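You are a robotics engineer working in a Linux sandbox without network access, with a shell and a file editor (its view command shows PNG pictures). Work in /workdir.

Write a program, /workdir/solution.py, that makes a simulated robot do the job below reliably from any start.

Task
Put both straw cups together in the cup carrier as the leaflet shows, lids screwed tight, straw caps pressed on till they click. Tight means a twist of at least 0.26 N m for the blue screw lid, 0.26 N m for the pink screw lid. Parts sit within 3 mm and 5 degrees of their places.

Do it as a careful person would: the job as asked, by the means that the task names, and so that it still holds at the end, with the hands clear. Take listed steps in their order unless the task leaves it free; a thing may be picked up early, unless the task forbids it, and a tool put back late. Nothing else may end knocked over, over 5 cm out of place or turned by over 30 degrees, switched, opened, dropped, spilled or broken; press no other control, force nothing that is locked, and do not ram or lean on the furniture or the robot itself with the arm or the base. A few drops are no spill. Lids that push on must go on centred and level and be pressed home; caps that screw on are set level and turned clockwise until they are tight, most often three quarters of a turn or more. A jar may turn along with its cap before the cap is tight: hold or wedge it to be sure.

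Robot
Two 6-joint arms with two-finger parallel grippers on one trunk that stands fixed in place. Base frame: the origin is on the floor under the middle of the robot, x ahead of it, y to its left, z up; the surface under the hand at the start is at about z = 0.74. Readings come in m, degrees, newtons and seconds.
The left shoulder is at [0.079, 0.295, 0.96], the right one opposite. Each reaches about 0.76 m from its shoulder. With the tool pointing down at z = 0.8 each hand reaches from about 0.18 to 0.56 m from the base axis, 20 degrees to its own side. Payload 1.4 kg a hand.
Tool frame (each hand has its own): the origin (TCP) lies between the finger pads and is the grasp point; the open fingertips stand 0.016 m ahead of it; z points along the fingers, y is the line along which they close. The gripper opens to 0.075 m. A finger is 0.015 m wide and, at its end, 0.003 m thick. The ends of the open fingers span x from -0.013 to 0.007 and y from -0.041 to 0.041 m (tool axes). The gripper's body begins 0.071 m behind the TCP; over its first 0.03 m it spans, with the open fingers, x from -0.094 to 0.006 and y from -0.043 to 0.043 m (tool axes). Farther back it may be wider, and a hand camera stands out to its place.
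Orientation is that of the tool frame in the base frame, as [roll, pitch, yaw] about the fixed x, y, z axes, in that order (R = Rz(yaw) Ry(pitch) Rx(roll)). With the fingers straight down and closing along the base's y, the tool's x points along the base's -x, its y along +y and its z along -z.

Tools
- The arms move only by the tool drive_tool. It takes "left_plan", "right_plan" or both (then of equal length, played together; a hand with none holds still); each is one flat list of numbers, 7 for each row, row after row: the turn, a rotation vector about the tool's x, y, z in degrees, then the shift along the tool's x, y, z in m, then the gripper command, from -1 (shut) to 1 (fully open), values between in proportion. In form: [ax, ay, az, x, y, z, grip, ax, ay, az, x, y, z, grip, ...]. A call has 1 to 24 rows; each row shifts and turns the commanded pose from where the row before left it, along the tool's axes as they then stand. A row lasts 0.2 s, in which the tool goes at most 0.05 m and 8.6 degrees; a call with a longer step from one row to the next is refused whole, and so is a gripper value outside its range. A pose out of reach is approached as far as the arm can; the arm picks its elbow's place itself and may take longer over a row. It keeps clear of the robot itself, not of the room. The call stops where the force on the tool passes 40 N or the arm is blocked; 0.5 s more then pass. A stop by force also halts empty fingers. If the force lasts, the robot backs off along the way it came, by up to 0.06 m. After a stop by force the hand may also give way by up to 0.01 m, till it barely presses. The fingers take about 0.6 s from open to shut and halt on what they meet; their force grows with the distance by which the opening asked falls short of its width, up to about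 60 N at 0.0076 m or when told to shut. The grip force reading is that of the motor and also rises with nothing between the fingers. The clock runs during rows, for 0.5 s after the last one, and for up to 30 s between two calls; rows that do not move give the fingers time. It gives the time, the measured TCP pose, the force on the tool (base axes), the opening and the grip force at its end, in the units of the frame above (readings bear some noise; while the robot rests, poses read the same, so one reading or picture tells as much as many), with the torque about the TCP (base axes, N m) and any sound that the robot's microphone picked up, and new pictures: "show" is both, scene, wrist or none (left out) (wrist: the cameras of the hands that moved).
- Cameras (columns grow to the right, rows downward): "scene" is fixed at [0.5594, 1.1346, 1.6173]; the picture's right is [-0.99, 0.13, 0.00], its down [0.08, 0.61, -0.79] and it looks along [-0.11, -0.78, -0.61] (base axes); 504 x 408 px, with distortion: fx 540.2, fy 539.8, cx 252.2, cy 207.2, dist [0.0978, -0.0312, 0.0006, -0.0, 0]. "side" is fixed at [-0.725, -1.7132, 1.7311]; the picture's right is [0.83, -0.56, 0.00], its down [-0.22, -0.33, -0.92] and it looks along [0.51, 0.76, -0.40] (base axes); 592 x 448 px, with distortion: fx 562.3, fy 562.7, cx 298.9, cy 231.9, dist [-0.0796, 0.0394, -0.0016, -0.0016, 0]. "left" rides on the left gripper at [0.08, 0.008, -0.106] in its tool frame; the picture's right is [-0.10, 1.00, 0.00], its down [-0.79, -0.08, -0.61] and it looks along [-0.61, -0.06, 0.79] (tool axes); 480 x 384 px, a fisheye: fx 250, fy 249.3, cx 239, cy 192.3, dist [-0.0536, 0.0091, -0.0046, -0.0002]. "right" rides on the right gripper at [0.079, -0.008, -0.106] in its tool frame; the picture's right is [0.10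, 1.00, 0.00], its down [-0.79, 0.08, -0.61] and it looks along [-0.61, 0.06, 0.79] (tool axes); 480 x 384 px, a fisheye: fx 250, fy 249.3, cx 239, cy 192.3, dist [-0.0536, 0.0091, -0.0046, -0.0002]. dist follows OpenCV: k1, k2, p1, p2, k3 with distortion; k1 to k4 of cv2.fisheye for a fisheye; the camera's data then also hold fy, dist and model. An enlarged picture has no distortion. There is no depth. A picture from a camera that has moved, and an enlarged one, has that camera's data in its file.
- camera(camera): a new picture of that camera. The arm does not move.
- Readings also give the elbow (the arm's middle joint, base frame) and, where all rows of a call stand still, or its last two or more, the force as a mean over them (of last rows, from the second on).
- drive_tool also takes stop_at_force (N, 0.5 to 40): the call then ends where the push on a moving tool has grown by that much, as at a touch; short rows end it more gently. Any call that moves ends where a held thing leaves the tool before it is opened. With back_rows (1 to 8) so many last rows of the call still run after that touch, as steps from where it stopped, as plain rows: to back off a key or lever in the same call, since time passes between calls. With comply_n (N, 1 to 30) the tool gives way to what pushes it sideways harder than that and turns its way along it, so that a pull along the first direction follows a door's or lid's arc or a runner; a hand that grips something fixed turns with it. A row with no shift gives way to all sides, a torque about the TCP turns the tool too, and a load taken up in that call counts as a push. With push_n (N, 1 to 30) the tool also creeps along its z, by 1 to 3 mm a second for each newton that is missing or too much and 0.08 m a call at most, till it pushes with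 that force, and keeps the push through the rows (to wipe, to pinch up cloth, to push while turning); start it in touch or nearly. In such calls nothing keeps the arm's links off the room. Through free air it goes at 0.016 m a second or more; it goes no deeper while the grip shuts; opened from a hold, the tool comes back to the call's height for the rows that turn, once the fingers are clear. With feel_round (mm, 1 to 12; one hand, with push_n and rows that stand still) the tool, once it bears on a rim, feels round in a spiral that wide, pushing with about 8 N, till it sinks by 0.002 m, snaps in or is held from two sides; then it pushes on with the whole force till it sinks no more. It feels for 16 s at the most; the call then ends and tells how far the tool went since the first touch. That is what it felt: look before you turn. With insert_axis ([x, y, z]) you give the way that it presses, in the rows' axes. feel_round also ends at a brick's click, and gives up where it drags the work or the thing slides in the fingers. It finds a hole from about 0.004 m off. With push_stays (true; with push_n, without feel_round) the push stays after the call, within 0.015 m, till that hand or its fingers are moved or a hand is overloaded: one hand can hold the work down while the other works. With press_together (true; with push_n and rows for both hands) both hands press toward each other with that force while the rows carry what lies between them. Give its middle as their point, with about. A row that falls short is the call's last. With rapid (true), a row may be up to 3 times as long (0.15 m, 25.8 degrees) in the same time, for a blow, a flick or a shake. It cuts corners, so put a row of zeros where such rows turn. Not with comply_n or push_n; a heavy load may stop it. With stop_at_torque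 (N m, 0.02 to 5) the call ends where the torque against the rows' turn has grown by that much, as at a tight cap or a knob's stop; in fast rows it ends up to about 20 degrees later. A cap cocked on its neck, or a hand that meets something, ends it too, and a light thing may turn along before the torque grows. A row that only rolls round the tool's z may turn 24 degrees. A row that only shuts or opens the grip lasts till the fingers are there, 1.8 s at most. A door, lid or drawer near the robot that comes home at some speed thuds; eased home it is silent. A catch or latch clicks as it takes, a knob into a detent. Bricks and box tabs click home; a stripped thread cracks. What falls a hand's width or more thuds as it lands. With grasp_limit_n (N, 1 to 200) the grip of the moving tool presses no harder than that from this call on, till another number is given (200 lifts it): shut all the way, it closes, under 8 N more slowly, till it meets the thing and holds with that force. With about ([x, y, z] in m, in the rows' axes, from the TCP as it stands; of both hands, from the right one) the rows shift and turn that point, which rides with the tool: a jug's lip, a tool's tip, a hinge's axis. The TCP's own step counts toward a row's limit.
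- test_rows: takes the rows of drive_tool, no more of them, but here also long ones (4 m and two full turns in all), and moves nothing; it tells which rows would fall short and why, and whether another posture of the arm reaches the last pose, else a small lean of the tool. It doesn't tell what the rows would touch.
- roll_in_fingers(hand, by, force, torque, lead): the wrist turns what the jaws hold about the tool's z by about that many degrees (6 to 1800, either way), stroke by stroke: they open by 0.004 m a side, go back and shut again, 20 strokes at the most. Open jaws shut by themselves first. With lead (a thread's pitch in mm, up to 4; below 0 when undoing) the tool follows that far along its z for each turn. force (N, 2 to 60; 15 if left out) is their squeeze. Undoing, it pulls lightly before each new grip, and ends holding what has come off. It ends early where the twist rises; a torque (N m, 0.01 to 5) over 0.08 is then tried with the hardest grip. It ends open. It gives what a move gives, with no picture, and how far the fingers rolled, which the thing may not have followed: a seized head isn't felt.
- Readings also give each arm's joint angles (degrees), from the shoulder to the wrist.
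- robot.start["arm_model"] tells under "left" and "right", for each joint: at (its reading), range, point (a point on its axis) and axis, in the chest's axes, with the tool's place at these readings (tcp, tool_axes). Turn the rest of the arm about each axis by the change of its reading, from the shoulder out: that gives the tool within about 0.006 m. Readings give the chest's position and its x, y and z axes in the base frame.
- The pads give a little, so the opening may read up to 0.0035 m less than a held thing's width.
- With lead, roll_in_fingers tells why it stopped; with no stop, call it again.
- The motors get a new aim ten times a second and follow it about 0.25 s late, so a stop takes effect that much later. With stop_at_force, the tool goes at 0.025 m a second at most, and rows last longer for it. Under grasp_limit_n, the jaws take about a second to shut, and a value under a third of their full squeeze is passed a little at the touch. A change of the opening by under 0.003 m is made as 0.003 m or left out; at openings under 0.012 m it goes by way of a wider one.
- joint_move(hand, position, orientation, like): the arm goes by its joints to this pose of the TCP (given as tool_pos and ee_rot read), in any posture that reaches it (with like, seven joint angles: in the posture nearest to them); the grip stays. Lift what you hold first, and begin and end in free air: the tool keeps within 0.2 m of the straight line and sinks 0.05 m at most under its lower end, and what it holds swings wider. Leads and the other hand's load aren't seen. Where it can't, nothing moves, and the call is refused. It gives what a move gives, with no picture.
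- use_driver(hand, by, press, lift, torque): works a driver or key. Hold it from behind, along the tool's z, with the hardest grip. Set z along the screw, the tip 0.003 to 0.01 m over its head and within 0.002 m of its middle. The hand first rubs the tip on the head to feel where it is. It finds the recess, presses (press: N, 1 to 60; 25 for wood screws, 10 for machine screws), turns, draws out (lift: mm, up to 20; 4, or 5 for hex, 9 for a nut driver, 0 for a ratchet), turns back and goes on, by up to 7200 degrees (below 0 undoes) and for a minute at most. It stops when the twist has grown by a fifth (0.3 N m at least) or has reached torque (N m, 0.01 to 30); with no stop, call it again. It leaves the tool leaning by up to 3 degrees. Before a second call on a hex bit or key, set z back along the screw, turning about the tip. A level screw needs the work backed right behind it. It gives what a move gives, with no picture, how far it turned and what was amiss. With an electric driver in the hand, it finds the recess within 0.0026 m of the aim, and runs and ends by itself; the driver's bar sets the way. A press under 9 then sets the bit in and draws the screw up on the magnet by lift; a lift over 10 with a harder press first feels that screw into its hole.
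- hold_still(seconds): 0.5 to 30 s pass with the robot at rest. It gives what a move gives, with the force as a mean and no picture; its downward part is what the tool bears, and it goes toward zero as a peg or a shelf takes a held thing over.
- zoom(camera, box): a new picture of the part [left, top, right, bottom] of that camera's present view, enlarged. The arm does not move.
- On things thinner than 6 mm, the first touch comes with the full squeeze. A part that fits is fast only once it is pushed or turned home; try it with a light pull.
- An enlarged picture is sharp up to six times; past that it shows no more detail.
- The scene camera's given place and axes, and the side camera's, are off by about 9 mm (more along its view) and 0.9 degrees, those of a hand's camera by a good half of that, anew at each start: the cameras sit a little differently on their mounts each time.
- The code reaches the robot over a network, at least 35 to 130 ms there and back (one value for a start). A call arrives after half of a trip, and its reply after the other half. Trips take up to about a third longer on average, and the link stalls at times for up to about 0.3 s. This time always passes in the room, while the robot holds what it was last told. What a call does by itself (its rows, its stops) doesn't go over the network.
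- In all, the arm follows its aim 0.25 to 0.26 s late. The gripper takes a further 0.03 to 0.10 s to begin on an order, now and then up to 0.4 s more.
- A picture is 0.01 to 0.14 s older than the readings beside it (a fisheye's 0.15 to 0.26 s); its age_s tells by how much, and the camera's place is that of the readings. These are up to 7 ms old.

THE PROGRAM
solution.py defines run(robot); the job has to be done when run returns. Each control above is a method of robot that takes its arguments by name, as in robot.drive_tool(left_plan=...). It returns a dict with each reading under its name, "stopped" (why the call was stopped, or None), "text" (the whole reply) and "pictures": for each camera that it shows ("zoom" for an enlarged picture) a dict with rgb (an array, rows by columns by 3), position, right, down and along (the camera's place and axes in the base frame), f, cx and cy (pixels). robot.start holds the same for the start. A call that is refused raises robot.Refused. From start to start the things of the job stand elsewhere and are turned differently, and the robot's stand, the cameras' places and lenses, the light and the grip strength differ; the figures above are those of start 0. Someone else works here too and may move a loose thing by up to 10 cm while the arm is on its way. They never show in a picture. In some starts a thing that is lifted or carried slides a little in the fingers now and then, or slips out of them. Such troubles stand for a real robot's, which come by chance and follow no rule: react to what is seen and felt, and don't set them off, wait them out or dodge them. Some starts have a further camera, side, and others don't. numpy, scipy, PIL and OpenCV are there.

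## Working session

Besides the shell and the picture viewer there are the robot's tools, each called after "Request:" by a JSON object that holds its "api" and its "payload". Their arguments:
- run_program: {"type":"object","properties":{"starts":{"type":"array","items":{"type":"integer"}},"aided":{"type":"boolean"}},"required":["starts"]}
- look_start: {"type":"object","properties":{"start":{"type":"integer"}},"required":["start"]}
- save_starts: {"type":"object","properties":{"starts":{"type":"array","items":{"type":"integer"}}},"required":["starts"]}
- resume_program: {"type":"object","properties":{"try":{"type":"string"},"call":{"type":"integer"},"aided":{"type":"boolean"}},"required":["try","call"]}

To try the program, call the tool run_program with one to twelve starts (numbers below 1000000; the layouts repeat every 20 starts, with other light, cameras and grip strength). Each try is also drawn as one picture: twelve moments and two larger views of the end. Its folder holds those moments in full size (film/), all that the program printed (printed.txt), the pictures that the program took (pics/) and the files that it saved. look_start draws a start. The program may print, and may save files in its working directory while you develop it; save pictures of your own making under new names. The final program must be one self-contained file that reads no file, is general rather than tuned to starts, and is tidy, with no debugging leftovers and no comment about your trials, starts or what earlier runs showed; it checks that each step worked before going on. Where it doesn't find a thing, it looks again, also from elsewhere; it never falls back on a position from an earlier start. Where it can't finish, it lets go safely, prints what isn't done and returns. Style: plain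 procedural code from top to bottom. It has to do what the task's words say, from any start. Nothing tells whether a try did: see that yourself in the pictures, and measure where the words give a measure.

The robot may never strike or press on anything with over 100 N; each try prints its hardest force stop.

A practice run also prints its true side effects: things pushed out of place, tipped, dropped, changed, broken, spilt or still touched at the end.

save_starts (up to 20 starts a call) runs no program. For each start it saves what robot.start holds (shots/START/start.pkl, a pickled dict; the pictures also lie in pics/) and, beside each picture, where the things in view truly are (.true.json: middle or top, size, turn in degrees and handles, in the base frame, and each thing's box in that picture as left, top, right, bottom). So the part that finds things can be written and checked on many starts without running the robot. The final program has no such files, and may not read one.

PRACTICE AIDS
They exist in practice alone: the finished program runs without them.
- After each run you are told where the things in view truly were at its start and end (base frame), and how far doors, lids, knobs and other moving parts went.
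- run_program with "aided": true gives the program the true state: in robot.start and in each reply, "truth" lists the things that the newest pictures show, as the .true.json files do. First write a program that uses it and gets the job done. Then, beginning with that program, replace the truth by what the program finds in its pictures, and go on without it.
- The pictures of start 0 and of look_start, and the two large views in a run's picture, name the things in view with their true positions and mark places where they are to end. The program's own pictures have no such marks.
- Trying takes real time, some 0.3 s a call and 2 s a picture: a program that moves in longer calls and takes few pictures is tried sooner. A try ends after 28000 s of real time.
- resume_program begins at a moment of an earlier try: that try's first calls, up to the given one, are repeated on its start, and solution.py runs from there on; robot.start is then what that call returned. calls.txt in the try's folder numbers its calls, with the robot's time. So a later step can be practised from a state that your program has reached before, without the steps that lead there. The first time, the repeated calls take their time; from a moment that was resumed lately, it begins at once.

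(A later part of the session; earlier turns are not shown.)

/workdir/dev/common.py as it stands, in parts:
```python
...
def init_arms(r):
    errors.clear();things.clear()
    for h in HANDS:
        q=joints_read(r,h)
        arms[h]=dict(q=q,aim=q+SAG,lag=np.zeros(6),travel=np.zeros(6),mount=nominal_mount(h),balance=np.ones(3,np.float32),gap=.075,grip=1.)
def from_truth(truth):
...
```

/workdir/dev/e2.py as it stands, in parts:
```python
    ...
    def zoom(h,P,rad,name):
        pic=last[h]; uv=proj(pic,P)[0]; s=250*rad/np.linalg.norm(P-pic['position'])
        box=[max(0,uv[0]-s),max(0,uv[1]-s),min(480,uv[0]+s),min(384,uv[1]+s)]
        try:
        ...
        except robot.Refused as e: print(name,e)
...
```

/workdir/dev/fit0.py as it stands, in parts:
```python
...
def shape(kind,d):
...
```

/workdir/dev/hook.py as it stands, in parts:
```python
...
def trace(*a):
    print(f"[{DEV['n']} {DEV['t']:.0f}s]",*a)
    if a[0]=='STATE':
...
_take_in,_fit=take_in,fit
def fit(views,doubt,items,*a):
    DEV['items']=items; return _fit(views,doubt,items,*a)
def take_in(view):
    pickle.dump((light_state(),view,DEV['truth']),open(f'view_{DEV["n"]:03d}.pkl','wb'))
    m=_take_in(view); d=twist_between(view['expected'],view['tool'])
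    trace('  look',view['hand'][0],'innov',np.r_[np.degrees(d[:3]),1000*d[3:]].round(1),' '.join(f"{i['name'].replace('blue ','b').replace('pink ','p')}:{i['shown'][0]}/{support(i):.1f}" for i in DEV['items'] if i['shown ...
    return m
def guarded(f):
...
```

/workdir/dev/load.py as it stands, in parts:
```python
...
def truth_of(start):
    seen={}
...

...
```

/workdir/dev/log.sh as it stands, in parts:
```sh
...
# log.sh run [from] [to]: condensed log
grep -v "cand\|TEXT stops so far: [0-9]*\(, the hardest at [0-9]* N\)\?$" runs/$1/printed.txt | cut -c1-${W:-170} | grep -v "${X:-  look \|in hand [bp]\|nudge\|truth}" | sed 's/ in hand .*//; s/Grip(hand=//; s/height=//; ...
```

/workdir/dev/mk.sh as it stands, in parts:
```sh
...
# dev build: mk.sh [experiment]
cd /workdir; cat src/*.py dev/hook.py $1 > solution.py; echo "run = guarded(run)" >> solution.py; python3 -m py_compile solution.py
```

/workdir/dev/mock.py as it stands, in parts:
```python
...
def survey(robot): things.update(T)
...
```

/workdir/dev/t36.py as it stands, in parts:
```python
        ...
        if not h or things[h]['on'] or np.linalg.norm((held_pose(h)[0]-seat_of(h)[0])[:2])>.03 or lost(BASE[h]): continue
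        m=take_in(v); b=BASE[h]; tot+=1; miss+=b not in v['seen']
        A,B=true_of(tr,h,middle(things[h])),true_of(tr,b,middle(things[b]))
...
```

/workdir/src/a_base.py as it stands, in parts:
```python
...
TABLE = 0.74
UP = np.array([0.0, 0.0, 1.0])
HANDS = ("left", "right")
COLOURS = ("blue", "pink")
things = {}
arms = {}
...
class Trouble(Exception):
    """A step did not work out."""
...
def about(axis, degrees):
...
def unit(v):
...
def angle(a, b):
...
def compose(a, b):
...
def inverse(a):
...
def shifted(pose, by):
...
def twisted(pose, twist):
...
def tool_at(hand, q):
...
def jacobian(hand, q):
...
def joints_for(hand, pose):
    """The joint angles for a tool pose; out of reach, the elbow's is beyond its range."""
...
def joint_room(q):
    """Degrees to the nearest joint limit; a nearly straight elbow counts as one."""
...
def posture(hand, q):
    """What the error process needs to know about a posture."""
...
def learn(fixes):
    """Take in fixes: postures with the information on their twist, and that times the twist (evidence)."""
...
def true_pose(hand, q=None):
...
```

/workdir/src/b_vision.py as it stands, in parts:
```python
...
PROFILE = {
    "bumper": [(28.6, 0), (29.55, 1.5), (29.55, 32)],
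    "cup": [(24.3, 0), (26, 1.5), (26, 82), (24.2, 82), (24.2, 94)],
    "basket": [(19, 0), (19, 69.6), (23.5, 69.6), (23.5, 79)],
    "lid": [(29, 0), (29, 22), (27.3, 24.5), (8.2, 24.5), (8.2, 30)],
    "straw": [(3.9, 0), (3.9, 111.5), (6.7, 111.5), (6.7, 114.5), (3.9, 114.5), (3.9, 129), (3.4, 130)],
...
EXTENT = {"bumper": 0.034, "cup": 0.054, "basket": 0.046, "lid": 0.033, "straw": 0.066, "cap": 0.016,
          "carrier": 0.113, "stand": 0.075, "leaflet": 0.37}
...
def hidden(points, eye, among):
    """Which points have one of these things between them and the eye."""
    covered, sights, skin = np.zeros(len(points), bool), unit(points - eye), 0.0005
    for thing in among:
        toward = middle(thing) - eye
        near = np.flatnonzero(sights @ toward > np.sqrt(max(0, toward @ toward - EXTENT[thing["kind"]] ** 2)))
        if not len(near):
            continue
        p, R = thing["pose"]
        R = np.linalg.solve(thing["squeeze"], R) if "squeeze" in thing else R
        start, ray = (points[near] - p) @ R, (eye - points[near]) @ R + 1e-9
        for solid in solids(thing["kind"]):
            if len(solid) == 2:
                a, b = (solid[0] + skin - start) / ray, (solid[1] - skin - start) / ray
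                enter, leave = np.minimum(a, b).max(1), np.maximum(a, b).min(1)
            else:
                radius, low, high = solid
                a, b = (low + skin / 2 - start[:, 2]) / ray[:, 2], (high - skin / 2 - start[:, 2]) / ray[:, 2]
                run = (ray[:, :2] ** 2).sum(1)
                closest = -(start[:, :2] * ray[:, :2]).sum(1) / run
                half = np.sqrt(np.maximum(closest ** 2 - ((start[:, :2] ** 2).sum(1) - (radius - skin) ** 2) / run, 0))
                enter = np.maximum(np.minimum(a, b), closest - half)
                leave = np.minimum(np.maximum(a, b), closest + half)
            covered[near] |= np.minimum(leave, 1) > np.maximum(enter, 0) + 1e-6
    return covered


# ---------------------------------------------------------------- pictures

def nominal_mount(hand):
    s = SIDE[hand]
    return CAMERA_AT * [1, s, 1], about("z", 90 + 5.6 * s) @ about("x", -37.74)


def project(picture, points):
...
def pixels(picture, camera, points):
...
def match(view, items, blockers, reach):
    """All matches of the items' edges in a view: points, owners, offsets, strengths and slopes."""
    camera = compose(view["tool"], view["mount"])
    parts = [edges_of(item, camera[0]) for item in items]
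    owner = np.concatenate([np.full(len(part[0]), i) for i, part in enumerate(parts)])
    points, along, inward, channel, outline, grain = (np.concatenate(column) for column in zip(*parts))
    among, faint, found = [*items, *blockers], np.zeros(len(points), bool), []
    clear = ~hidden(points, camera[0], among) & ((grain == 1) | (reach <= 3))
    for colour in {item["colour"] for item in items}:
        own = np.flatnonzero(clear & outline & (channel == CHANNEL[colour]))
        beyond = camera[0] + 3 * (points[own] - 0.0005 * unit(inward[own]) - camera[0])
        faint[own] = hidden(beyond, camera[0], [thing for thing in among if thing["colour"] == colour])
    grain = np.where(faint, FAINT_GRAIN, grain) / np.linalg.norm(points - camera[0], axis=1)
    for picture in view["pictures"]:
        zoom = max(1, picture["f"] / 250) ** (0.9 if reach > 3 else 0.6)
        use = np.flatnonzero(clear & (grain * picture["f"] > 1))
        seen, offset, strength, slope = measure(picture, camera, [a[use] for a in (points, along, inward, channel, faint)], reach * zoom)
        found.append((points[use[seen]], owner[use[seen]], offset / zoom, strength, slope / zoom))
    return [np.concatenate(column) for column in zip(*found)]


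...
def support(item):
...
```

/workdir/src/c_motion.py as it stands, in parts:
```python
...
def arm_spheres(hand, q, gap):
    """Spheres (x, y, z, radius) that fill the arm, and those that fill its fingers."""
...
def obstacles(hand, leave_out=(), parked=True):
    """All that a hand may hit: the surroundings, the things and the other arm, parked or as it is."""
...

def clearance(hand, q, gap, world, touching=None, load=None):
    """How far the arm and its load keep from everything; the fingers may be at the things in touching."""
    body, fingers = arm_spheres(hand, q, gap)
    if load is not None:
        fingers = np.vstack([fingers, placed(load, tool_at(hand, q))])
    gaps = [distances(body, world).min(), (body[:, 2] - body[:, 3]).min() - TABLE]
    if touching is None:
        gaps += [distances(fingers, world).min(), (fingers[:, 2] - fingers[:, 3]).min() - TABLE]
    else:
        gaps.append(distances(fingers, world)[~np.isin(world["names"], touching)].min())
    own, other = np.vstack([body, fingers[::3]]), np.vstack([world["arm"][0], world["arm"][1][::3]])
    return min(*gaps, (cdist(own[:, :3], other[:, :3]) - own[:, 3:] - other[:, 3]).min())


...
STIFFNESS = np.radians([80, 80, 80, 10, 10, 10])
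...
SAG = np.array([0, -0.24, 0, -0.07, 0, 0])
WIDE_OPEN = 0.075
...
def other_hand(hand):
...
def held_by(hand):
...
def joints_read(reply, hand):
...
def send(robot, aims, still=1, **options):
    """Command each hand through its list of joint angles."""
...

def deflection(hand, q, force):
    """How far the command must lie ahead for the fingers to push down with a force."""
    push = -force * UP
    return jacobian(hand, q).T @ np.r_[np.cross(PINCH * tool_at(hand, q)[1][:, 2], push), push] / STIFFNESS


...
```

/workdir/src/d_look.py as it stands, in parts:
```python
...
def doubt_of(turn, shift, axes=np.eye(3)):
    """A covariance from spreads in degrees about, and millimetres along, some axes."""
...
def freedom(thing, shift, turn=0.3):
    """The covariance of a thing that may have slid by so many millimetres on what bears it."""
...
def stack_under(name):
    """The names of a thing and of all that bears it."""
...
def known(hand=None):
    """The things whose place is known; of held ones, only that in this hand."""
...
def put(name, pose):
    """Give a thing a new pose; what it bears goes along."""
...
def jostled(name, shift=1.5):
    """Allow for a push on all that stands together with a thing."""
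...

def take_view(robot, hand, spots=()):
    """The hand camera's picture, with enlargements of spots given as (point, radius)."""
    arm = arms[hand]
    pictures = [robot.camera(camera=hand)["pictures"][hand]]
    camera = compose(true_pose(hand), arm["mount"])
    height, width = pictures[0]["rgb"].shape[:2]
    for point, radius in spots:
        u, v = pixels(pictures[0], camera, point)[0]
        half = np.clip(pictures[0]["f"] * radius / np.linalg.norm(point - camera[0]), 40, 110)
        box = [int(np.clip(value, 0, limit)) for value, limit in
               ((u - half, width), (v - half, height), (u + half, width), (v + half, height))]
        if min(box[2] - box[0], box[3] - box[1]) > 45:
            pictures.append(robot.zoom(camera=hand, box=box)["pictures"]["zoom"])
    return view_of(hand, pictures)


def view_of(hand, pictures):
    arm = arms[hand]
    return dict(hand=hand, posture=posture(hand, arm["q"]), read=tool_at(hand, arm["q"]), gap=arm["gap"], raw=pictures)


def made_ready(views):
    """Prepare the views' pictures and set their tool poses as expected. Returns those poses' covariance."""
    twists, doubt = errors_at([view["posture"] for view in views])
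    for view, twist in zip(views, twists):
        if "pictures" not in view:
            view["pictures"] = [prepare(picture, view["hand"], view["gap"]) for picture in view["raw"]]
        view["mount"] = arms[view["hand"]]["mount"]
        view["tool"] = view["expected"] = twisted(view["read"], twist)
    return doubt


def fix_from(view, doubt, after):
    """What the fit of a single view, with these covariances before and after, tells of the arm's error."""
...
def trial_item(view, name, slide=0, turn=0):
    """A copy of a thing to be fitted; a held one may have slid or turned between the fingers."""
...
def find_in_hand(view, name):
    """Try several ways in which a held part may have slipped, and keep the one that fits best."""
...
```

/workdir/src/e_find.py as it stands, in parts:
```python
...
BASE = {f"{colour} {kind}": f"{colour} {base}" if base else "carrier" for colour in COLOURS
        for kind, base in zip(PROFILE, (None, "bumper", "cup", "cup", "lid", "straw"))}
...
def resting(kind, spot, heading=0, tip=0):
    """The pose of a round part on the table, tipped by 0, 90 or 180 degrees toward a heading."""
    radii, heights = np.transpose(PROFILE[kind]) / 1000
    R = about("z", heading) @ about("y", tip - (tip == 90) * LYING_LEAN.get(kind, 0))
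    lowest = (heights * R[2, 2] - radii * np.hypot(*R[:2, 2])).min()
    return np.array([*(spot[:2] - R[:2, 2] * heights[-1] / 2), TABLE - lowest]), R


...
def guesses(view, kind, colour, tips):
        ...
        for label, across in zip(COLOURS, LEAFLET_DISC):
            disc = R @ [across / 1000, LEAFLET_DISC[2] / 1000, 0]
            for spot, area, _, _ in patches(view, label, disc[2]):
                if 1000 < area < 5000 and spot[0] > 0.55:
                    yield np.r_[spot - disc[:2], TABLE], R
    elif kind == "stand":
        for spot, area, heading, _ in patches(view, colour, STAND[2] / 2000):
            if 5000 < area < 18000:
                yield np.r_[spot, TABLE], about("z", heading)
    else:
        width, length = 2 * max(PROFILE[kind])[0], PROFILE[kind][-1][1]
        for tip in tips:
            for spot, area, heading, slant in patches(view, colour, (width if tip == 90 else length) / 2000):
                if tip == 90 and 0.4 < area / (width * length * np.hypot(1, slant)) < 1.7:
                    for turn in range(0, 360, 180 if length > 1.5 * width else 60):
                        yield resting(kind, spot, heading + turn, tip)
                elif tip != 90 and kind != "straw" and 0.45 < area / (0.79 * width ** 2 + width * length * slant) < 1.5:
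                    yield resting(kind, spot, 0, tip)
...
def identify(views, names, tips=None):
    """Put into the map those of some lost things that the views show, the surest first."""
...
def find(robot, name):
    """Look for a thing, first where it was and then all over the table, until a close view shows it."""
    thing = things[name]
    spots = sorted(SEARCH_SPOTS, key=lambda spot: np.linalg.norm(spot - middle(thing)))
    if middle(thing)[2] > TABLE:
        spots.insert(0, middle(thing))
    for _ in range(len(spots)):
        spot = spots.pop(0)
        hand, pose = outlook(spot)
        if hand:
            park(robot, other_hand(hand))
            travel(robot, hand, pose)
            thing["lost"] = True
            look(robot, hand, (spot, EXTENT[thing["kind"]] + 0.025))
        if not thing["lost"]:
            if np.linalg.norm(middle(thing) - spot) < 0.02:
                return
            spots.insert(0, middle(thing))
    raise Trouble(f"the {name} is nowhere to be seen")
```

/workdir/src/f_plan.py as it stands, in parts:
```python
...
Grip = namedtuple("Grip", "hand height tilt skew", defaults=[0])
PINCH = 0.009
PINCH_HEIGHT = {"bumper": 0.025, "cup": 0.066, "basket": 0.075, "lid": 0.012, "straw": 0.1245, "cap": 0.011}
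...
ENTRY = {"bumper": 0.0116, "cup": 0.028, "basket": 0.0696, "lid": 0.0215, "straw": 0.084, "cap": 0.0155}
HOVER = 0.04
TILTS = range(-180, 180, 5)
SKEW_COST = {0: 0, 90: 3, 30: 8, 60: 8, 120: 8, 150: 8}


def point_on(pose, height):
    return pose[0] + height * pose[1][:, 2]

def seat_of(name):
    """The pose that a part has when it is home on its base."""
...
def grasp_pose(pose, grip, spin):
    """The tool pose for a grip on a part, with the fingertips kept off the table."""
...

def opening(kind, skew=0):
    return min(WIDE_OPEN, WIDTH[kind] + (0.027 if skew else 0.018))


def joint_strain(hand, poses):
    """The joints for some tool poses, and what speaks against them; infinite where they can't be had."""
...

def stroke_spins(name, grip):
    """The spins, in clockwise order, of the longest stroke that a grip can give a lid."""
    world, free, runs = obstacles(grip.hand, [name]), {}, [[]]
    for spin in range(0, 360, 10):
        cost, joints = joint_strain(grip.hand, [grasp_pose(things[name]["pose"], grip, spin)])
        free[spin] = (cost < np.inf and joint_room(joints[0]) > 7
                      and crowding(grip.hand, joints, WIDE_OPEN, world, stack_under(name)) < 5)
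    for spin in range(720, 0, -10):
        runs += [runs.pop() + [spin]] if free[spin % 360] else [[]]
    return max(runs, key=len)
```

```bash
cd /workdir; cp -r src src_v1; python3 - <<'E'
import re
def sub(f,a,b,n=1):
    s=open(f).read(); assert s.count(a)>=1,(f,a); assert n!=1 or s.count(a)==1,(f,a,s.count(a)); open(f,'w').write(s.replace(a,b))
V='src/b_vision.py'; D='src/d_look.py'; E='src/e_find.py'
sub(V,'''    return covered


# ---------------------------------------------------------------- pictures''','''    return covered


def behind_spheres(points, eye, spheres):
    sights, toward = points - eye, spheres[:, :3] - eye
    nearest = np.clip(unit(sights) @ toward.T, 0, np.linalg.norm(sights, axis=1)[:, None])
    return ((toward ** 2).sum(1) - 2 * nearest * (unit(sights) @ toward.T) + nearest ** 2 < spheres[:, 3] ** 2).any(1)


# ---------------------------------------------------------------- pictures''')
sub(V,'''    clear = ~hidden(points, camera[0], among) & ((grain == 1) | (reach <= 3))
''','''    clear = ~hidden(points, camera[0], among) & ~behind_spheres(points, camera[0], view["other"]) & ((grain == 1) | (reach <= 3))
''')
s=open(D).read()
a=s.index('def take_view'); b=s.index('def made_ready')
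s=s[:a]+'''def take_view(robot, hand, spots=()):
    """The hand camera's picture once the arm is at rest, with enlargements of spots given as (point, radius)."""
    arm = arms[hand]
    for _ in range(3):
        pictures = [robot.camera(camera=hand)["pictures"][hand]]
        place, axes = compose(tool_at(hand, arm["q"]), nominal_mount(hand))
        if angle(pictures[0]["along"], axes[:, 2]) < 0.3 and np.linalg.norm(pictures[0]["position"] - place) < 0.0016:
            break
        send(robot, {hand: []})
    camera = compose(true_pose(hand), arm["mount"])
    height, width = pictures[0]["rgb"].shape[:2]
    for point, radius in spots:
        u, v = pixels(pictures[0], camera, point)[0]
        half = np.clip(pictures[0]["f"] * radius / np.linalg.norm(point - camera[0]), 40, 110)
        box = [int(np.clip(value, 0, limit)) for value, limit in
               ((u - half, width), (v - half, height), (u + half, width), (v + half, height))]
        if min(box[2] - box[0], box[3] - box[1]) > 45:
            pictures.append(robot.zoom(camera=hand, box=box)["pictures"]["zoom"])
    return view_of(hand, pictures)


def view_of(hand, pictures):
    arm, other = arms[hand], other_hand(hand)
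    body, fingers = arm_spheres(other, joints_for(other, true_pose(other)), arms[other]["gap"])
    spheres = np.vstack([body, fingers]) + [0, 0, 0, 0.004]
    read = tool_at(hand, arm["q"])
    return dict(hand=hand, posture=posture(hand, arm["q"]), read=read, gap=arm["gap"], raw=pictures, seen=[],
                other=spheres[np.linalg.norm(spheres[:, :3] - read[0], axis=1) < 0.3])


'''+s[b:]
s=s.replace('''        view["tool"] = view["expected"] = twisted(view["read"], twist)
    return doubt
''','''        view["tool"] = view["expected"] = twisted(view["read"], twist)
    return doubt + np.kron(np.eye(len(views)), doubt_of([0.25] * 3, [1.2] * 3))
''')
a=s.index('def take_in')
s=s[:a]+'''def find_nearby(view, name, others):
    """Seek a thing a little way from where it was. Returns whether it is there."""
    thing = things[name]
    item = dict(thing, doubt=thing["doubt"] + freedom(thing, 6, 3))
    fit([dict(view, expected=view["tool"])], doubt_of([0.1] * 3, [0.5] * 3), [item], 16, others)
    if support(item) < 0.5 or item["shown"][0] < 20:
        return False
    put(name, item["pose"])
    jostled(name, 2)
    return True


def take_in(view):
    """Correct the map and the arm's errors from a view, and mark as lost what is clearly not where it was."""
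    present, held = known(view["hand"]), held_by(view["hand"])
    lidded = [thing["on"] for thing in present.values() if thing["kind"] == "lid"]
    blockers = [present.pop(name) for name in ("leaflet", *lidded) if name in present]
    if held and things[held]["loose"] > 1:
        find_in_hand(view, held)
    missing, widest = {}, 7
    for _ in range(4):
        doubt = made_ready([view])
        items = [trial_item(view, name) for name in sorted(present, key=lambda name: len(stack_under(name))) if name not in missing]
        if not items:
            return
        after = fit([view], doubt, items, widest, blockers)
        poor = [item for item in items if item["shown"][0] >= 24 and support(item) < 0.3]
        if poor and widest == 7 and sum(item["fitting"][0] for item in items) < 0.4 * sum(item["shown"][0] for item in items):
            widest = 16
            continue
        for item in poor:
            if item["held"] or not find_nearby(view, item["name"], blockers + [other for other in items if other is not item]):
                missing[item["name"]] = item
        if not poor:
            break
    trace("   missing", {name: (item["shown"][0], round(support(item), 2)) for name, item in missing.items()}) if missing else 0
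    learn([fix_from(view, doubt, after)])
    for i, item in enumerate(items, 1):
        name = item["name"]
        if item["shown"][0] >= 10 and support(item) >= 0.3:
            view["seen"].append(name)
            put(name, item["pose"])
            if item["held"]:
                things[name].update(in_hand=compose(inverse(view["tool"]), item["pose"]), loose=0.05)
            else:
                things[name]["doubt"] = after[6 * i:6 * i + 6, 6 * i:6 * i + 6]
    for name, item in missing.items():
        if view["seen"] and item["shown"][0] >= 40 and support(item) < 0.17 and not item["on"] and not item["held"]:
            things[name]["lost"] = True


def look(robot, hand, *spots):
    """Take a view into the map. Returns the names of the things that are seen where they were."""
    view = take_view(robot, hand, spots)
    take_in(view)
    return view["seen"]
'''
open(D,'w').write(s)
sub(E,'''            thing["lost"] = True
            look(robot, hand, (spot, EXTENT[thing["kind"]] + 0.025))
''','''            thing["lost"] = True
            view = take_view(robot, hand, [(spot, EXTENT[thing["kind"]] + 0.025)])
            take_in(view)
            identify([view], [name], (0, 90, 180))
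''')
sub(E,'''                yield np.r_[spot, TABLE], about("z", heading)
''','''                R = about("z", heading)
                yield np.r_[spot, TABLE], R @ about("z", 180 * (R[:, 0] @ things["stand"]["pose"][1][:, 0] < 0))
''')
sub('dev/hook.py','''    m=_take_in(view); d=''','''    _take_in(view); m=[n for n,t in things.items() if t['lost']]; d=''')
sub('dev/hook.py',"'MISSING %s'%m if m else '')\n    return m","'LOST %s'%m if m else '')")
sub('dev/t36.py',"m=take_in(v);","take_in(v); m=[];")
E
export OMP_NUM_THREADS=1 OPENBLAS_NUM_THREADS=1; python3 dev/t36.py 019_start40 019_start45
```

```text
019_start40 64 pink bumper 15.7 [ 4.4 -0.8  2.3] 0.4 [2] 
019_start40 306 blue lid -3.1 [-1.5 -0.5  3.4] 0.7 [1] 
bumper     12 mean [ 0.1 -0.2 -0.2] sd [1.3 0.4 1.2] xy rms 1.42 max 4.5
bumper in  4 mean [ 0.6 -0.5 -0.7] sd [0.6 0.6 0.6] xy rms 1.17 max 1.7
cup        14 mean [ 1.1  0.4 -1. ] sd [0.4 0.3 0.6] xy rms 1.3 max 1.9
cup in     6 mean [ 1.5 -0.1  0.1] sd [0.4 0.2 1.3] xy rms 1.61 max 2.1
basket     15 mean [ 1.4 -0.8  0.3] sd [0.6 0.5 0.6] xy rms 1.84 max 3.2
basket in  9 mean [ 1.3 -0.2  0.2] sd [0.9 0.9 0.3] xy rms 1.86 max 3.0
lid        5 mean [-0.4 -0.3  1.2] sd [0.2 0.6 0.4] xy rms 0.77 max 1.2
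lid in     2 mean [-0.8 -0.1  2.8] sd [0.7 0.4 0.6] xy rms 1.16 max 1.6
all xy 1.53 z 1.1 base unseen 1 of 67 18s
```

```bash
cd /workdir; export OMP_NUM_THREADS=1 OPENBLAS_NUM_THREADS=1; cat > dev/t38.py <<'E'
exec(open('/workdir/dev/load.py').read())
rows=[]
for run_ in('019_start40','019_start45'):
  log=pickle.load(open(f'/workdir/runs/{run_}/log.pkl','rb'))
  for n,name,r,aims in log:
    if name!='drive_tool': continue
    for h in HANDS:
        q=joints_read(r,h); J=jacobian(h,q); F=np.array(r[h+'_ft_force']); T=np.array(r[h+'_torque'])
        w=-np.linalg.solve(J.T,STIFFNESS*(aims[h]-q-SAG))
        tau=-J.T@np.r_[T,F]
        rows.append((run_[-2:],n,h,angle(tool_at(h,q)[1][:,2],-UP),F,T,w,tau,STIFFNESS*(aims[h]-q-SAG)))
last={}
for r in rows:
    if r[3]>25 and (r[2] not in last or abs(last[r[2]]-r[4]).max()>2.5) : print(r[0],r[1],r[2][0],round(r[3]),'F',r[4],'T',r[5],'model',r[6][3:],r[6][:3],'tau',r[7],r[8])
    last[r[2]]=r[4]
E
python3 dev/t38.py | head -50
```

```text
40 177 l 27 F [-0.3  0.3  2.4] T [-0.04  0.02 -0.07] model [-0.29  0.79  3.78] [-0.19  0.22 -0.16] tau [-0.08  1.21  0.66  0.07  0.    0.06] [-0.25  1.74  0.9  -0.03  0.11  0.1 ]
40 183 l 26 F [-5.4  0.1  0.3] T [-0.01  0.07 -0.01] model [-14.43   1.36   0.52] [-0.33 -3.28 -0.27] tau [ 0.25 -0.69 -1.59 -1.31  0.09  0.01] [ 0.32  1.48 -0.89 -0.08  0.06  0.06]
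40 184 l 27 F [-1.4  0.4  0.9] T [-0.06  0.04 -0.04] model [-0.27 -0.65  2.03] [ 0.09  0.14 -0.02] tau [-0.1   0.24 -0.18 -0.31  0.02  0.03] [ 0.39  0.89  0.42 -0.06  0.04  0.04]
40 185 l 26 F [ 0.5  0.5 -1.9] T [ 0.01 -0.04  0.  ] model [ 9.52 -1.96 -1.23] [0.39 2.17 0.2 ] tau [-0.3  -0.91 -0.44  0.02 -0.09  0.02] [ 0.34 -1.74  0.06 -0.   -0.02 -0.03]
40 188 l 27 F [-0.7  1.2  2.1] T [0.06 0.05 0.1 ] model [-33.69  34.18 -16.41] [-8.93 -8.83 -0.05] tau [-0.28  0.98  0.33 -0.24 -0.11 -0.07] [ 0.3   3.15 -2.21  0.18 -0.06 -0.09]
40 191 l 25 F [-4.8  3.1 -0.7] T [-0.03  0.07  0.01] model [ 23.56 -24.27  13.97] [6.46 6.42 0.17] tau [ 0.66 -0.61 -1.41 -1.39  0.27 -0.09] [-0.02 -0.54  2.32 -0.24  0.03 -0.01]
40 192 l 27 F [ 1.  -0.9  1.5] T [0.03 0.01 0.02] model [ 14.84 -15.42  10.19] [4.2  4.02 0.13] tau [-0.06  0.8   0.72  0.39 -0.04 -0.01] [ 0.    0.26  1.74 -0.11 -0.08 -0.02]
40 199 l 26 F [ 1.7 -1.7  1.2] T [0.01 0.05 0.06] model [-8.54  7.86 -2.77] [-2.05 -2.23  0.13] tau [-0.07  0.66  0.81  0.6  -0.   -0.06] [ 0.18  1.22 -0.14  0.11 -0.1  -0.1 ]
40 205 l 27 F [ 6.2 -5.   0.4] T [ 0.03  0.1  -0.07] model [ 14.1  -13.28   5.04] [ 3.42  3.58 -0.08] tau [-0.43  0.54  1.88  1.79 -0.07  0.08] [-0.34 -1.29  1.19 -0.07  0.07  0.12]
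40 208 l 27 F [ 1.2 -1.5  1.3] T [ 0.    0.06 -0.09] model [-4.34  6.01  1.97] [-1.3 -1.  -0.2] tau [0.19 0.83 0.91 0.5  0.11 0.05] [-0.4   1.88  0.21  0.06  0.06  0.11]
40 209 l 27 F [-2.1  2.   1.4] T [ 0.   -0.02 -0.07] model [-1.54  3.06  2.47] [-0.56 -0.31 -0.15] tau [ 0.12  0.43 -0.35 -0.56  0.03  0.07] [-0.41  1.55  0.49  0.03  0.04  0.09]
40 210 l 28 F [-2.1  0.3 -2.2] T [-0.06  0.02  0.03] model [-8.67 10.09 -6.08] [-2.77 -2.56 -0.15] tau [ 0.66 -1.23 -1.1  -0.53  0.26 -0.11] [-0.36 -0.28 -1.48  0.23  0.02  0.02]
40 213 l 26 F [ 5.8 -1.  -0.1] T [-0.01 -0.05  0.04] model [29.4  -3.72  8.08] [0.96 7.46 0.29] tau [ 0.18  0.34  1.45  1.43  0.06 -0.06] [ 0.14 -1.74  2.25 -0.02 -0.14  0.01]
40 222 l 26 F [-3.5  1.8  1.5] T [-0.01 -0.04  0.05] model [-47.51  25.29 -15.92] [ -6.33 -12.22  -0.08] tau [-0.08  0.63 -0.25 -0.79 -0.04 -0.04] [-0.82  2.26 -1.57  0.06 -0.02 -0.03]
40 225 l 26 F [6.4 2.  0.3] T [-0.03  0.02  0.  ] model [12.11  3.93  1.35] [-0.94  3.    0.09] tau [ 0.13  0.54  1.79  1.57  0.06 -0.02] [ 0.09 -1.68  0.56 -0.06 -0.05  0.05]
40 244 r 31 F [-5.3 -0.9  0.8] T [-0.01  0.07 -0.04] model [-13.26  -0.8   -2.07] [ 0.3  -3.12  0.03] tau [ 0.14  0.05 -1.24 -1.23  0.06  0.03] [-0.49  1.45 -1.09 -0.07 -0.04  0.05]
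40 250 r 31 F [2.2 0.2 2.9] T [ 0.08  0.09 -0.04] model [3.38 0.95 4.63] [-0.11  1.32 -0.13] tau [-0.03  1.26  1.51  0.66 -0.05  0.07] [-0.26  0.82  1.2  -0.15  0.    0.04]
45 163 l 28 F [-0.2  0.7 -2.3] T [ 0.   -0.05 -0.03] model [-6.47  0.83 -4.93] [-0.32 -1.99  0.12] tau [-0.32 -1.17 -0.77 -0.19 -0.11  0.06] [-0.07 -1.29 -1.47  0.13 -0.01 -0.07]
45 166 l 28 F [-3.   2.8 -1.9] T [-0.05 -0.02 -0.04] model [-3.8   4.6  -0.42] [-1.06 -0.94 -0.14] tau [ 0.07 -1.06 -1.34 -1.05  0.05  0.01] [-0.23  1.04  0.15 -0.    0.05  0.1 ]
45 169 l 28 F [ 4.  -4.1  1.3] T [0.05 0.03 0.  ] model [ 7.92 -8.31  3.07] [2.14 2.04 0.08] tau [0.12 0.83 1.52 1.37 0.02 0.01] [ 0.23 -0.93  0.35 -0.06 -0.07 -0.04]
45 170 l 28 F [ 1.3 -1.2 -0.7] T [0.03 0.   0.03] model [ 13.32 -13.56   6.07] [3.56 3.47 0.09] tau [-0.04 -0.33  0.11  0.34 -0.04 -0.01] [ 0.26 -1.1   0.82 -0.1  -0.1  -0.03]
45 175 l 28 F [-3.5  2.1 -2.4] T [ 0.01 -0.11  0.01] model [ 11.74 -11.92   4.74] [2.97 2.96 0.02] tau [ 0.47 -1.34 -1.52 -1.03  0.07 -0.01] [ 0.31 -1.08  0.74  0.04 -0.03 -0.04]
45 178 l 28 F [ 1.7 -1.2  0. ] T [-0.03  0.   -0.01] model [ 8.63 -9.19  3.32] [2.28 2.15 0.09] tau [-0.15  0.1   0.44  0.5  -0.03  0.02] [ 0.32 -0.91  0.51  0.05 -0.08 -0.07]
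45 179 l 28 F [-1.6  2.1 -2.9] T [ 0.   -0.06  0.04] model [ 6.67 -7.52  1.58] [1.81 1.62 0.09] tau [-0.28 -1.58 -1.42 -0.78 -0.13 -0.  ] [ 0.4  -1.24  0.11  0.03 -0.08 -0.06]
45 182 l 28 F [-3.9  3.6  0.2] T [0.03 0.   0.  ] model [-11.54   9.45  -2.62] [-2.39 -2.83  0.2 ] tau [ 0.03 -0.11 -1.03 -1.24 -0.01 -0.  ] [ 0.37  1.76 -0.15  0.04 -0.08 -0.08]
45 186 l 27 F [-7.3  6.4 -2.1] T [ 0.   -0.08  0.01] model [ 18.83 -18.34  12.2 ] [ 4.96  5.07 -0.  ] tau [ 0.18 -1.3  -2.36 -2.36  0.   -0.02] [ 0.25  0.05  1.52 -0.08 -0.06 -0.07]
45 189 l 28 F [ 6.4 -5.   1.3] T [ 0.01  0.07 -0.07] model [ 24.34 -21.79   9.62] [ 5.64  6.24 -0.11] tau [-0.35  0.94  2.    1.92 -0.06  0.09] [-0.39 -2.05  1.3  -0.09  0.08  0.02]
45 191 l 28 F [10.8 -8.8  1.5] T [-0.01  0.08  0.  ] model [10.87 -9.43  3.82] [2.38 2.82 0.04] tau [-0.57  1.27  3.28  3.29 -0.12  0.04] [-0.39 -1.12  0.5  -0.06  0.07 -0.1 ]
45 194 l 28 F [ 4.6 -5.   1.1] T [-0.02  0.01  0.01] model [ 16.22 -14.08   6.2 ] [3.59 4.15 0.01] tau [ 0.24  0.85  1.75  1.67  0.09 -0.02] [-0.55 -1.39  0.93 -0.02  0.07 -0.08]
45 195 l 28 F [-0.5  2.2 -2.8] T [ 0.02  0.   -0.04] model [ 13.22 -11.44   4.24] [ 2.91  3.3  -0.15] tau [-0.64 -1.56 -1.3  -0.66 -0.2   0.09] [-0.33 -1.55  0.48 -0.02  0.09  0.09]
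45 196 l 29 F [ 3.  -1.5  0.7] T [ 0.    0.03 -0.03] model [-5.79  6.1  -6.07] [-1.81 -1.82 -0.07] tau [-0.52  0.45  0.85  0.77 -0.13  0.07] [-0.14 -0.92 -1.09  0.16  0.01  0.04]
45 199 l 28 F [ 5.9 -3.7  1.7] T [-0.02  0.02  0.01] model [ 9.18 -7.34  2.16] [ 1.74  2.23 -0.05] tau [-0.78  1.13  1.93  1.71 -0.21  0.05] [-0.53 -1.27  0.25  0.07  0.11 -0.03]
45 204 l 28 F [-4.5  3.7 -0.3] T [ 0.02 -0.03 -0.01] model [-8.96  9.77 -2.83] [-2.43 -2.29 -0.14] tau [ 0.25 -0.38 -1.28 -1.37  0.05 -0.  ] [-0.33  1.31 -0.29  0.05  0.07  0.07]
45 208 l 28 F [ 5.1 -5.6  0.3] T [ 0.05 -0.01  0.08] model [ 17.12 -16.63   4.82] [4.16 4.29 0.1 ] tau [ 0.21  0.59  1.8   1.75  0.01 -0.06] [ 0.01 -1.97  1.08 -0.06 -0.05 -0.07]
45 211 l 29 F [ 1.3 -0.7  4. ] T [ 0.08  0.1  -0.04] model [ 6.36 -6.78  6.65] [ 1.97  2.01 -0.  ] tau [-0.17  2.15  1.57  0.52 -0.04  0.05] [ 0.29  1.67  1.88 -0.15  0.05  0.01]
45 213 l 30 F [ 0.6  0.  -3. ] T [-0.03 -0.01  0.02] model [ 3.07 -3.39 -3.52] [0.48 0.42 0.06] tau [-0.25 -1.55 -0.87 -0.12 -0.06 -0.01] [ 0.14 -2.18 -0.7   0.13 -0.02 -0.03]
45 246 r 37 F [0.  0.2 1.5] T [-0.05  0.07  0.07] model [ 9.42 12.96  5.01] [-3.34  2.59 -0.22] tau [-0.14  0.84  0.5   0.12 -0.07 -0.04] [ 0.16  1.25  1.75 -0.17 -0.05 -0.03]
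45 251 r 37 F [-4.9 -6.9  0.8] T [-0.07  0.05  0.  ] model [ -8.15 -12.42   1.76] [ 2.41 -1.72  0.27] tau [ 0.12 -1.25 -2.25 -1.84  0.07 -0.05] [ 0.28  1.13 -0.71 -0.09  0.04 -0.06]
45 253 r 38 F [ 5.8  8.1 -3.9] T [-0.03 -0.06 -0.08] model [ 0.96 -0.02 -3.73] [ 0.35 -0.2   0.08] tau [-0.04 -0.68  1.31  1.74  0.01  0.08] [ 0.4  -1.75 -0.79  0.1   0.01 -0.04]
45 256 r 36 F [ 0.  -0.1  2.4] T [ 0.01  0.06 -0.03] model [ 1.44 -0.89  4.39] [-0.25  0.64  0.19] tau [ 0.07  0.97  0.72  0.15 -0.07  0.05] [ 0.46  1.27  1.05 -0.08  0.    0.  ]
45 272 r 35 F [2.7 1.1 6. ] T [-0.08  0.21 -0.05] model [8.3  1.57 8.78] [-1.2   2.72  0.72] tau [ 0.2   2.64  2.64  0.96 -0.09  0.03] [ 0.44  1.62  2.56 -0.36 -0.18  0.12]
45 273 r 35 F [ 1.4 -0.8  3.2] T [0.03 0.14 0.02] model [ 3.4  -0.02  6.78] [-0.56  1.43  0.35] tau [ 0.59  1.35  1.2   0.38  0.06 -0.01] [ 0.39  1.69  1.64 -0.24 -0.15  0.12]
45 274 r 36 F [ 6.1  2.3 -0.4] T [-0.06  0.09  0.08] model [ 3.26  0.62 -0.99] [-0.13  0.67  0.24] tau [ 0.33  0.16  1.78  1.32  0.16 -0.23] [ 0.21 -0.88  0.01 -0.03 -0.05 -0.01]
```

```bash
cd /workdir; python3 - <<'E'
def sub(f,a,b):
    s=open(f).read(); assert s.count(a)==1,(f,a,s.count(a)); open(f,'w').write(s.replace(a,b))
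C='src/c_motion.py'; F='src/f_plan.py'; G='src/g_skills.py'; H='src/h_job.py'
sub(C,'''def deflection(hand, q, force):
    """How far the command must lie ahead for the fingers to push down with a force."""
    push = -force * UP
    return jacobian(hand, q).T @ np.r_[np.cross(PINCH * tool_at(hand, q)[1][:, 2], push), push] / STIFFNESS
''','''def deflection(hand, q, force, twist=0):
    """How far the command must lie ahead for the fingers to push down with a force and to twist clockwise."""
    push = -force * UP
    return jacobian(hand, q).T @ np.r_[np.cross(PINCH * tool_at(hand, q)[1][:, 2], push) - twist * UP, push] / STIFFNESS
''')
sub(C,'''    return min(*gaps, (cdist(own[:, :3], other[:, :3]) - own[:, 3:] - other[:, 3]).min())
''','''    return min(*gaps, spacing(own, other).min())
''')
sub(C,'''def clearance(hand''','''def spacing(spheres, others):
    """The distance of each of the spheres from the nearest of some others."""
    return (cdist(spheres[:, :3], others[:, :3]) - others[:, 3]).min(1) - spheres[:, 3]


def clearance(hand''')
s=open(F).read()
s=s[:s.index('def stroke_spins')]+'''def stations(name, grips, spins, hover):
    """Where a hand can come down on a lid or its cup: for each grip and spin, the room, the strain and the arm's spheres."""
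    hand, found = grips[0].hand, {}
    world, touching = obstacles(hand), [other for other in things if "carrier" in stack_under(other)[1:] and other[:4] == name[:4]]
    for grip, spin in product(grips, spins):
        tool = grasp_pose(things[name]["pose"], grip, spin)
        cost, joints = joint_strain(hand, [shifted(tool, lift * UP) for lift in (0, hover / 2, hover)])
        if cost < np.inf and joint_room(joints[0]) > 6:
            room = min(clearance(hand, q, WIDE_OPEN, world, touching) for q in joints)
            if room > 0.003:
                spheres = np.array([np.vstack(arm_spheres(hand, q, WIDE_OPEN)) for q in joints])
                found[grip, spin] = room, cost, spheres
    return found


def plan_stroke(name):
    """The grip for a long stroke that turns a lid, and its first and last spin."""
    options = []
    for grip in (Grip(hand, PINCH_HEIGHT["lid"], tilt) for hand in HANDS for tilt in range(0, 50, 10)):
        free, length = stations(name, [grip], range(0, 360, 10), HOVER), 0
        for spin in range(720, 0, -10):
            length = length + 10 if free.get((grip, spin % 360), [0])[0] > 0.01 else 0
            options.append((min(length, 200) - abs(grip.tilt - 10) + length / 100, grip, spin + length - 10, spin))
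    _, grip, first, last = max(options)
    if first - last < 30:
        raise Trouble("no hand can turn it")
    return grip, first, last


def plan_tightening(name):
    """The grips and spins for one hand to hold a cup from the side and for the other to give its lid a short stroke."""
    best, best_merit = None, -np.inf
    for holder in HANDS:
        holds = stations(name, [Grip(holder, height, tilt) for height in HOLD_HEIGHTS for tilt in HOLD_TILTS], range(0, 360, 10), HOLD_HOVER)
        turns = stations(name, [Grip(other_hand(holder), PINCH_HEIGHT["lid"], tilt) for tilt in range(-45, 70, 10)], range(0, 360, 10), HOVER)
        if not turns:
            continue
        spheres = np.array([turn[2][::2].reshape(-1, 4) for turn in turns.values()])
        for hold in sorted(holds, key=lambda hold: holds[hold][1] / 1500 - min(holds[hold][0], 0.02))[:70]:
            room, cost, own = holds[hold]
            gaps = spacing(spheres.reshape(-1, 4), own[0]).reshape(len(turns), -1).min(1)
            rooms = {turn: min(room, gap, turns[turn][0], 0.02) for turn, gap in zip(turns, gaps)}
            for grip, spin in turns:
                least = min(rooms.get((grip, (spin - back) % 360), -1) for back in range(0, SHORT_STROKE + 1, 10))
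                merit = least - (cost + turns[grip, spin][1] + abs(grip.tilt - 15) / 15) / 3000
                if least > 0.002 and merit > best_merit:
                    best, best_merit = (*hold, grip, spin), merit
                    DBG = least  # dev
    trace("tightening", best, best and round(1000 * DBG))
    return best


'''
s=s.replace('''HOVER = 0.04
''','''HOVER = 0.04
# A cup is held at these heights from its lid's foot, by a hand that comes down from higher up.
HOLD_HEIGHTS = (-0.037, -0.028, -0.019)
HOLD_TILTS = (-75, -67, -60, -52, -45, 45, 55, 65)
HOLD_HOVER = 0.075
SHORT_STROKE = 20
''')
open(F,'w').write(s)
E
cat > dev/t39.py <<'E'
exec(open('/workdir/dev/load.py').read())
def trace(*a): print('   ',*a)
def build(upto):
    for kind in PROFILE:
        for c in COLOURS:
            name=f'{c} {kind}'
            things[name].update(pose=seat_of(name),on=BASE[name])
            if name==upto: return
for s in [int(a) for a in sys.argv[1:] if a[0]!='-']:
    for c in COLOURS:
        r=pickle.load(open(f'/workdir/shots/{s}/start.pkl','rb')); init_arms(r); things.clear()
        d=pickle.load(open(glob.glob(f'/workdir/runs/01[567]_start{s+20}/survey.pkl')[0],'rb'))
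        things.update(from_truth(sorted(d['truth'],key=lambda t:-t['centre'][1])))
        for k,v in truth_of(s).items(): things.setdefault(k,v)
        build(f'{c} lid'); t0=time.time(); name=f'{c} lid'
        g=plan_stroke(name); t1=time.time()
        print(s,c,things[name]['pose'][0][:2],g[0].hand,g[0].tilt,g[1]-g[2],f'{t1-t0:.1f}s',end='')
        plan_tightening(name); 
    print(f'{time.time()-t1:.1f}s')
E
export OMP_NUM_THREADS=1 OPENBLAS_NUM_THREADS=1; (python3 dev/t39.py 0 1 2 3 4 5 6 7 8 9 > /tmp/a.txt & python3 dev/t39.py 10 11 12 13 14 15 16 17 18 19 > /tmp/b.txt; wait); cat /tmp/a.txt /tmp/b.txt | sed 's/Grip(hand=//g; s/height=//g; s/, skew=0//g; s/tightening//'
```

```text
0 blue [ 0.43 -0.1 ] right 10 220 0.2s     ('right', -0.037, tilt=-52), 290, 'left', 0.012, tilt=45), 300) 20
0 pink [ 0.33 -0.08] right 10 220 0.3s     ('right', -0.037, tilt=-52), 270, 'left', 0.012, tilt=45), 280) 20
3.5s
1 blue [0.36 0.06] right 10 220 0.4s     ('left', -0.037, tilt=-52), 70, 'right', 0.012, tilt=45), 80) 20
1 pink [0.46 0.03] left 10 210 0.3s     ('left', -0.037, tilt=-52), 70, 'right', 0.012, tilt=45), 80) 20
2.8s
2 blue [ 0.37 -0.11] right 10 220 0.3s     None None
2 pink [ 0.48 -0.11] right 10 210 0.2s     ('right', -0.037, tilt=-52), 260, 'left', 0.012, tilt=65), 270) 20
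2.0s
3 blue [0.53 0.06] left 40 140 0.1s     None None
3 pink [0.54 0.16] left 20 150 0.1s     ('left', -0.028, tilt=-60), 100, 'right', 0.012, tilt=55), 60) 14
1.0s
4 blue [ 0.3  -0.06] right 10 210 0.3s     ('left', -0.037, tilt=-52), 60, 'right', 0.012, tilt=45), 80) 18
4 pink [ 0.33 -0.16] right 10 220 0.3s     ('right', -0.028, tilt=-60), 290, 'left', 0.012, tilt=35), 300) 18
1.7s
5 blue [ 0.46 -0.09] right 10 220 0.2s     None None
5 pink [ 0.46 -0.19] right 10 210 0.2s     ('right', -0.037, tilt=-52), 270, 'left', 0.012, tilt=55), 310) 13
1.6s
6 blue [ 0.35 -0.1 ] right 10 210 0.3s     ('right', -0.028, tilt=-52), 310, 'left', 0.012, tilt=45), 320) 12
6 pink [ 0.3  -0.19] right 10 210 0.3s     ('right', -0.037, tilt=-52), 280, 'left', 0.012, tilt=45), 290) 20
1.6s
7 blue [ 0.37 -0.01] right 10 210 0.4s     ('left', -0.037, tilt=-52), 60, 'right', 0.012, tilt=45), 70) 20
7 pink [ 0.37 -0.11] right 10 220 0.3s     ('right', -0.028, tilt=-60), 290, 'left', 0.012, tilt=35), 300) 18
3.2s
8 blue [ 0.3  -0.01] right 10 220 0.4s     ('right', -0.037, tilt=-45), 290, 'left', 0.012, tilt=55), 300) 16
8 pink [0.4  0.01] right 10 220 0.4s     ('right', -0.037, tilt=-52), 290, 'left', 0.012, tilt=45), 300) 20
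3.9s
9 blue [ 0.35 -0.12] right 10 220 0.3s     ('right', -0.037, tilt=-52), 300, 'left', 0.012, tilt=45), 310) 20
9 pink [ 0.45 -0.07] right 10 220 0.3s     ('right', -0.037, tilt=-52), 290, 'left', 0.012, tilt=45), 300) 20
2.8s
10 blue [0.46 0.16] left 10 220 0.2s     ('left', -0.037, tilt=-52), 80, 'right', 0.012, tilt=55), 60) 16
10 pink [0.45 0.06] left 10 220 0.3s     ('right', -0.019, tilt=-45), 290, 'left', 0.012, tilt=55), 300) 4
2.9s
11 blue [0.4  0.01] right 10 220 0.3s     None None
11 pink [0.51 0.  ] left 30 120 0.2s     ('left', -0.037, tilt=-52), 80, 'right', 0.012, tilt=45), 90) 20
1.6s
12 blue [ 0.34 -0.11] right 10 210 0.3s     ('left', -0.037, tilt=-45), 60, 'right', 0.012, tilt=55), 70) 16
12 pink [ 0.35 -0.21] right 10 220 0.2s     ('right', -0.028, tilt=-60), 280, 'left', 0.012, tilt=35), 290) 18
1.9s
13 blue [ 0.41 -0.06] right 10 210 0.3s     None None
13 pink [ 0.49 -0.13] right 10 220 0.2s     ('right', -0.037, tilt=-52), 280, 'left', 0.012, tilt=45), 290) 20
1.3s
14 blue [ 0.45 -0.06] right 10 220 0.3s     None None
14 pink [ 0.46 -0.16] right 10 220 0.2s     ('right', -0.037, tilt=-52), 280, 'left', 0.012, tilt=55), 320) 14
1.6s
15 blue [0.42 0.07] left 10 220 0.3s     ('left', -0.019, tilt=-67), 210, 'right', 0.012, tilt=15), 80) 5
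15 pink [0.37 0.16] left 10 210 0.2s     ('left', -0.037, tilt=-52), 70, 'right', 0.012, tilt=45), 80) 19
3.3s
16 blue [0.46 0.01] left 10 200 0.3s     ('left', -0.037, tilt=-45), 70, 'right', 0.012, tilt=55), 70) 13
16 pink [ 0.46 -0.09] right 10 220 0.2s     ('right', -0.037, tilt=-52), 280, 'left', 0.012, tilt=45), 310) 15
2.5s
17 blue [0.35 0.01] right 10 220 0.4s     ('left', -0.037, tilt=-52), 50, 'right', 0.012, tilt=45), 60) 20
17 pink [ 0.43 -0.05] right 10 210 0.3s     ('left', -0.037, tilt=-52), 60, 'right', 0.012, tilt=45), 70) 20
2.9s
18 blue [0.45 0.04] left 10 220 0.3s     ('left', -0.037, tilt=-52), 70, 'right', 0.012, tilt=45), 60) 16
18 pink [ 0.45 -0.06] right 10 220 0.3s     ('right', -0.037, tilt=-52), 280, 'left', 0.012, tilt=45), 310) 16
3.1s
19 blue [0.46 0.01] left 10 200 0.3s     ('left', -0.037, tilt=-52), 70, 'right', 0.012, tilt=45), 70) 18
19 pink [ 0.46 -0.09] right 10 220 0.2s     ('right', -0.037, tilt=-45), 280, 'left', 0.012, tilt=55), 310) 12
2.7s
```

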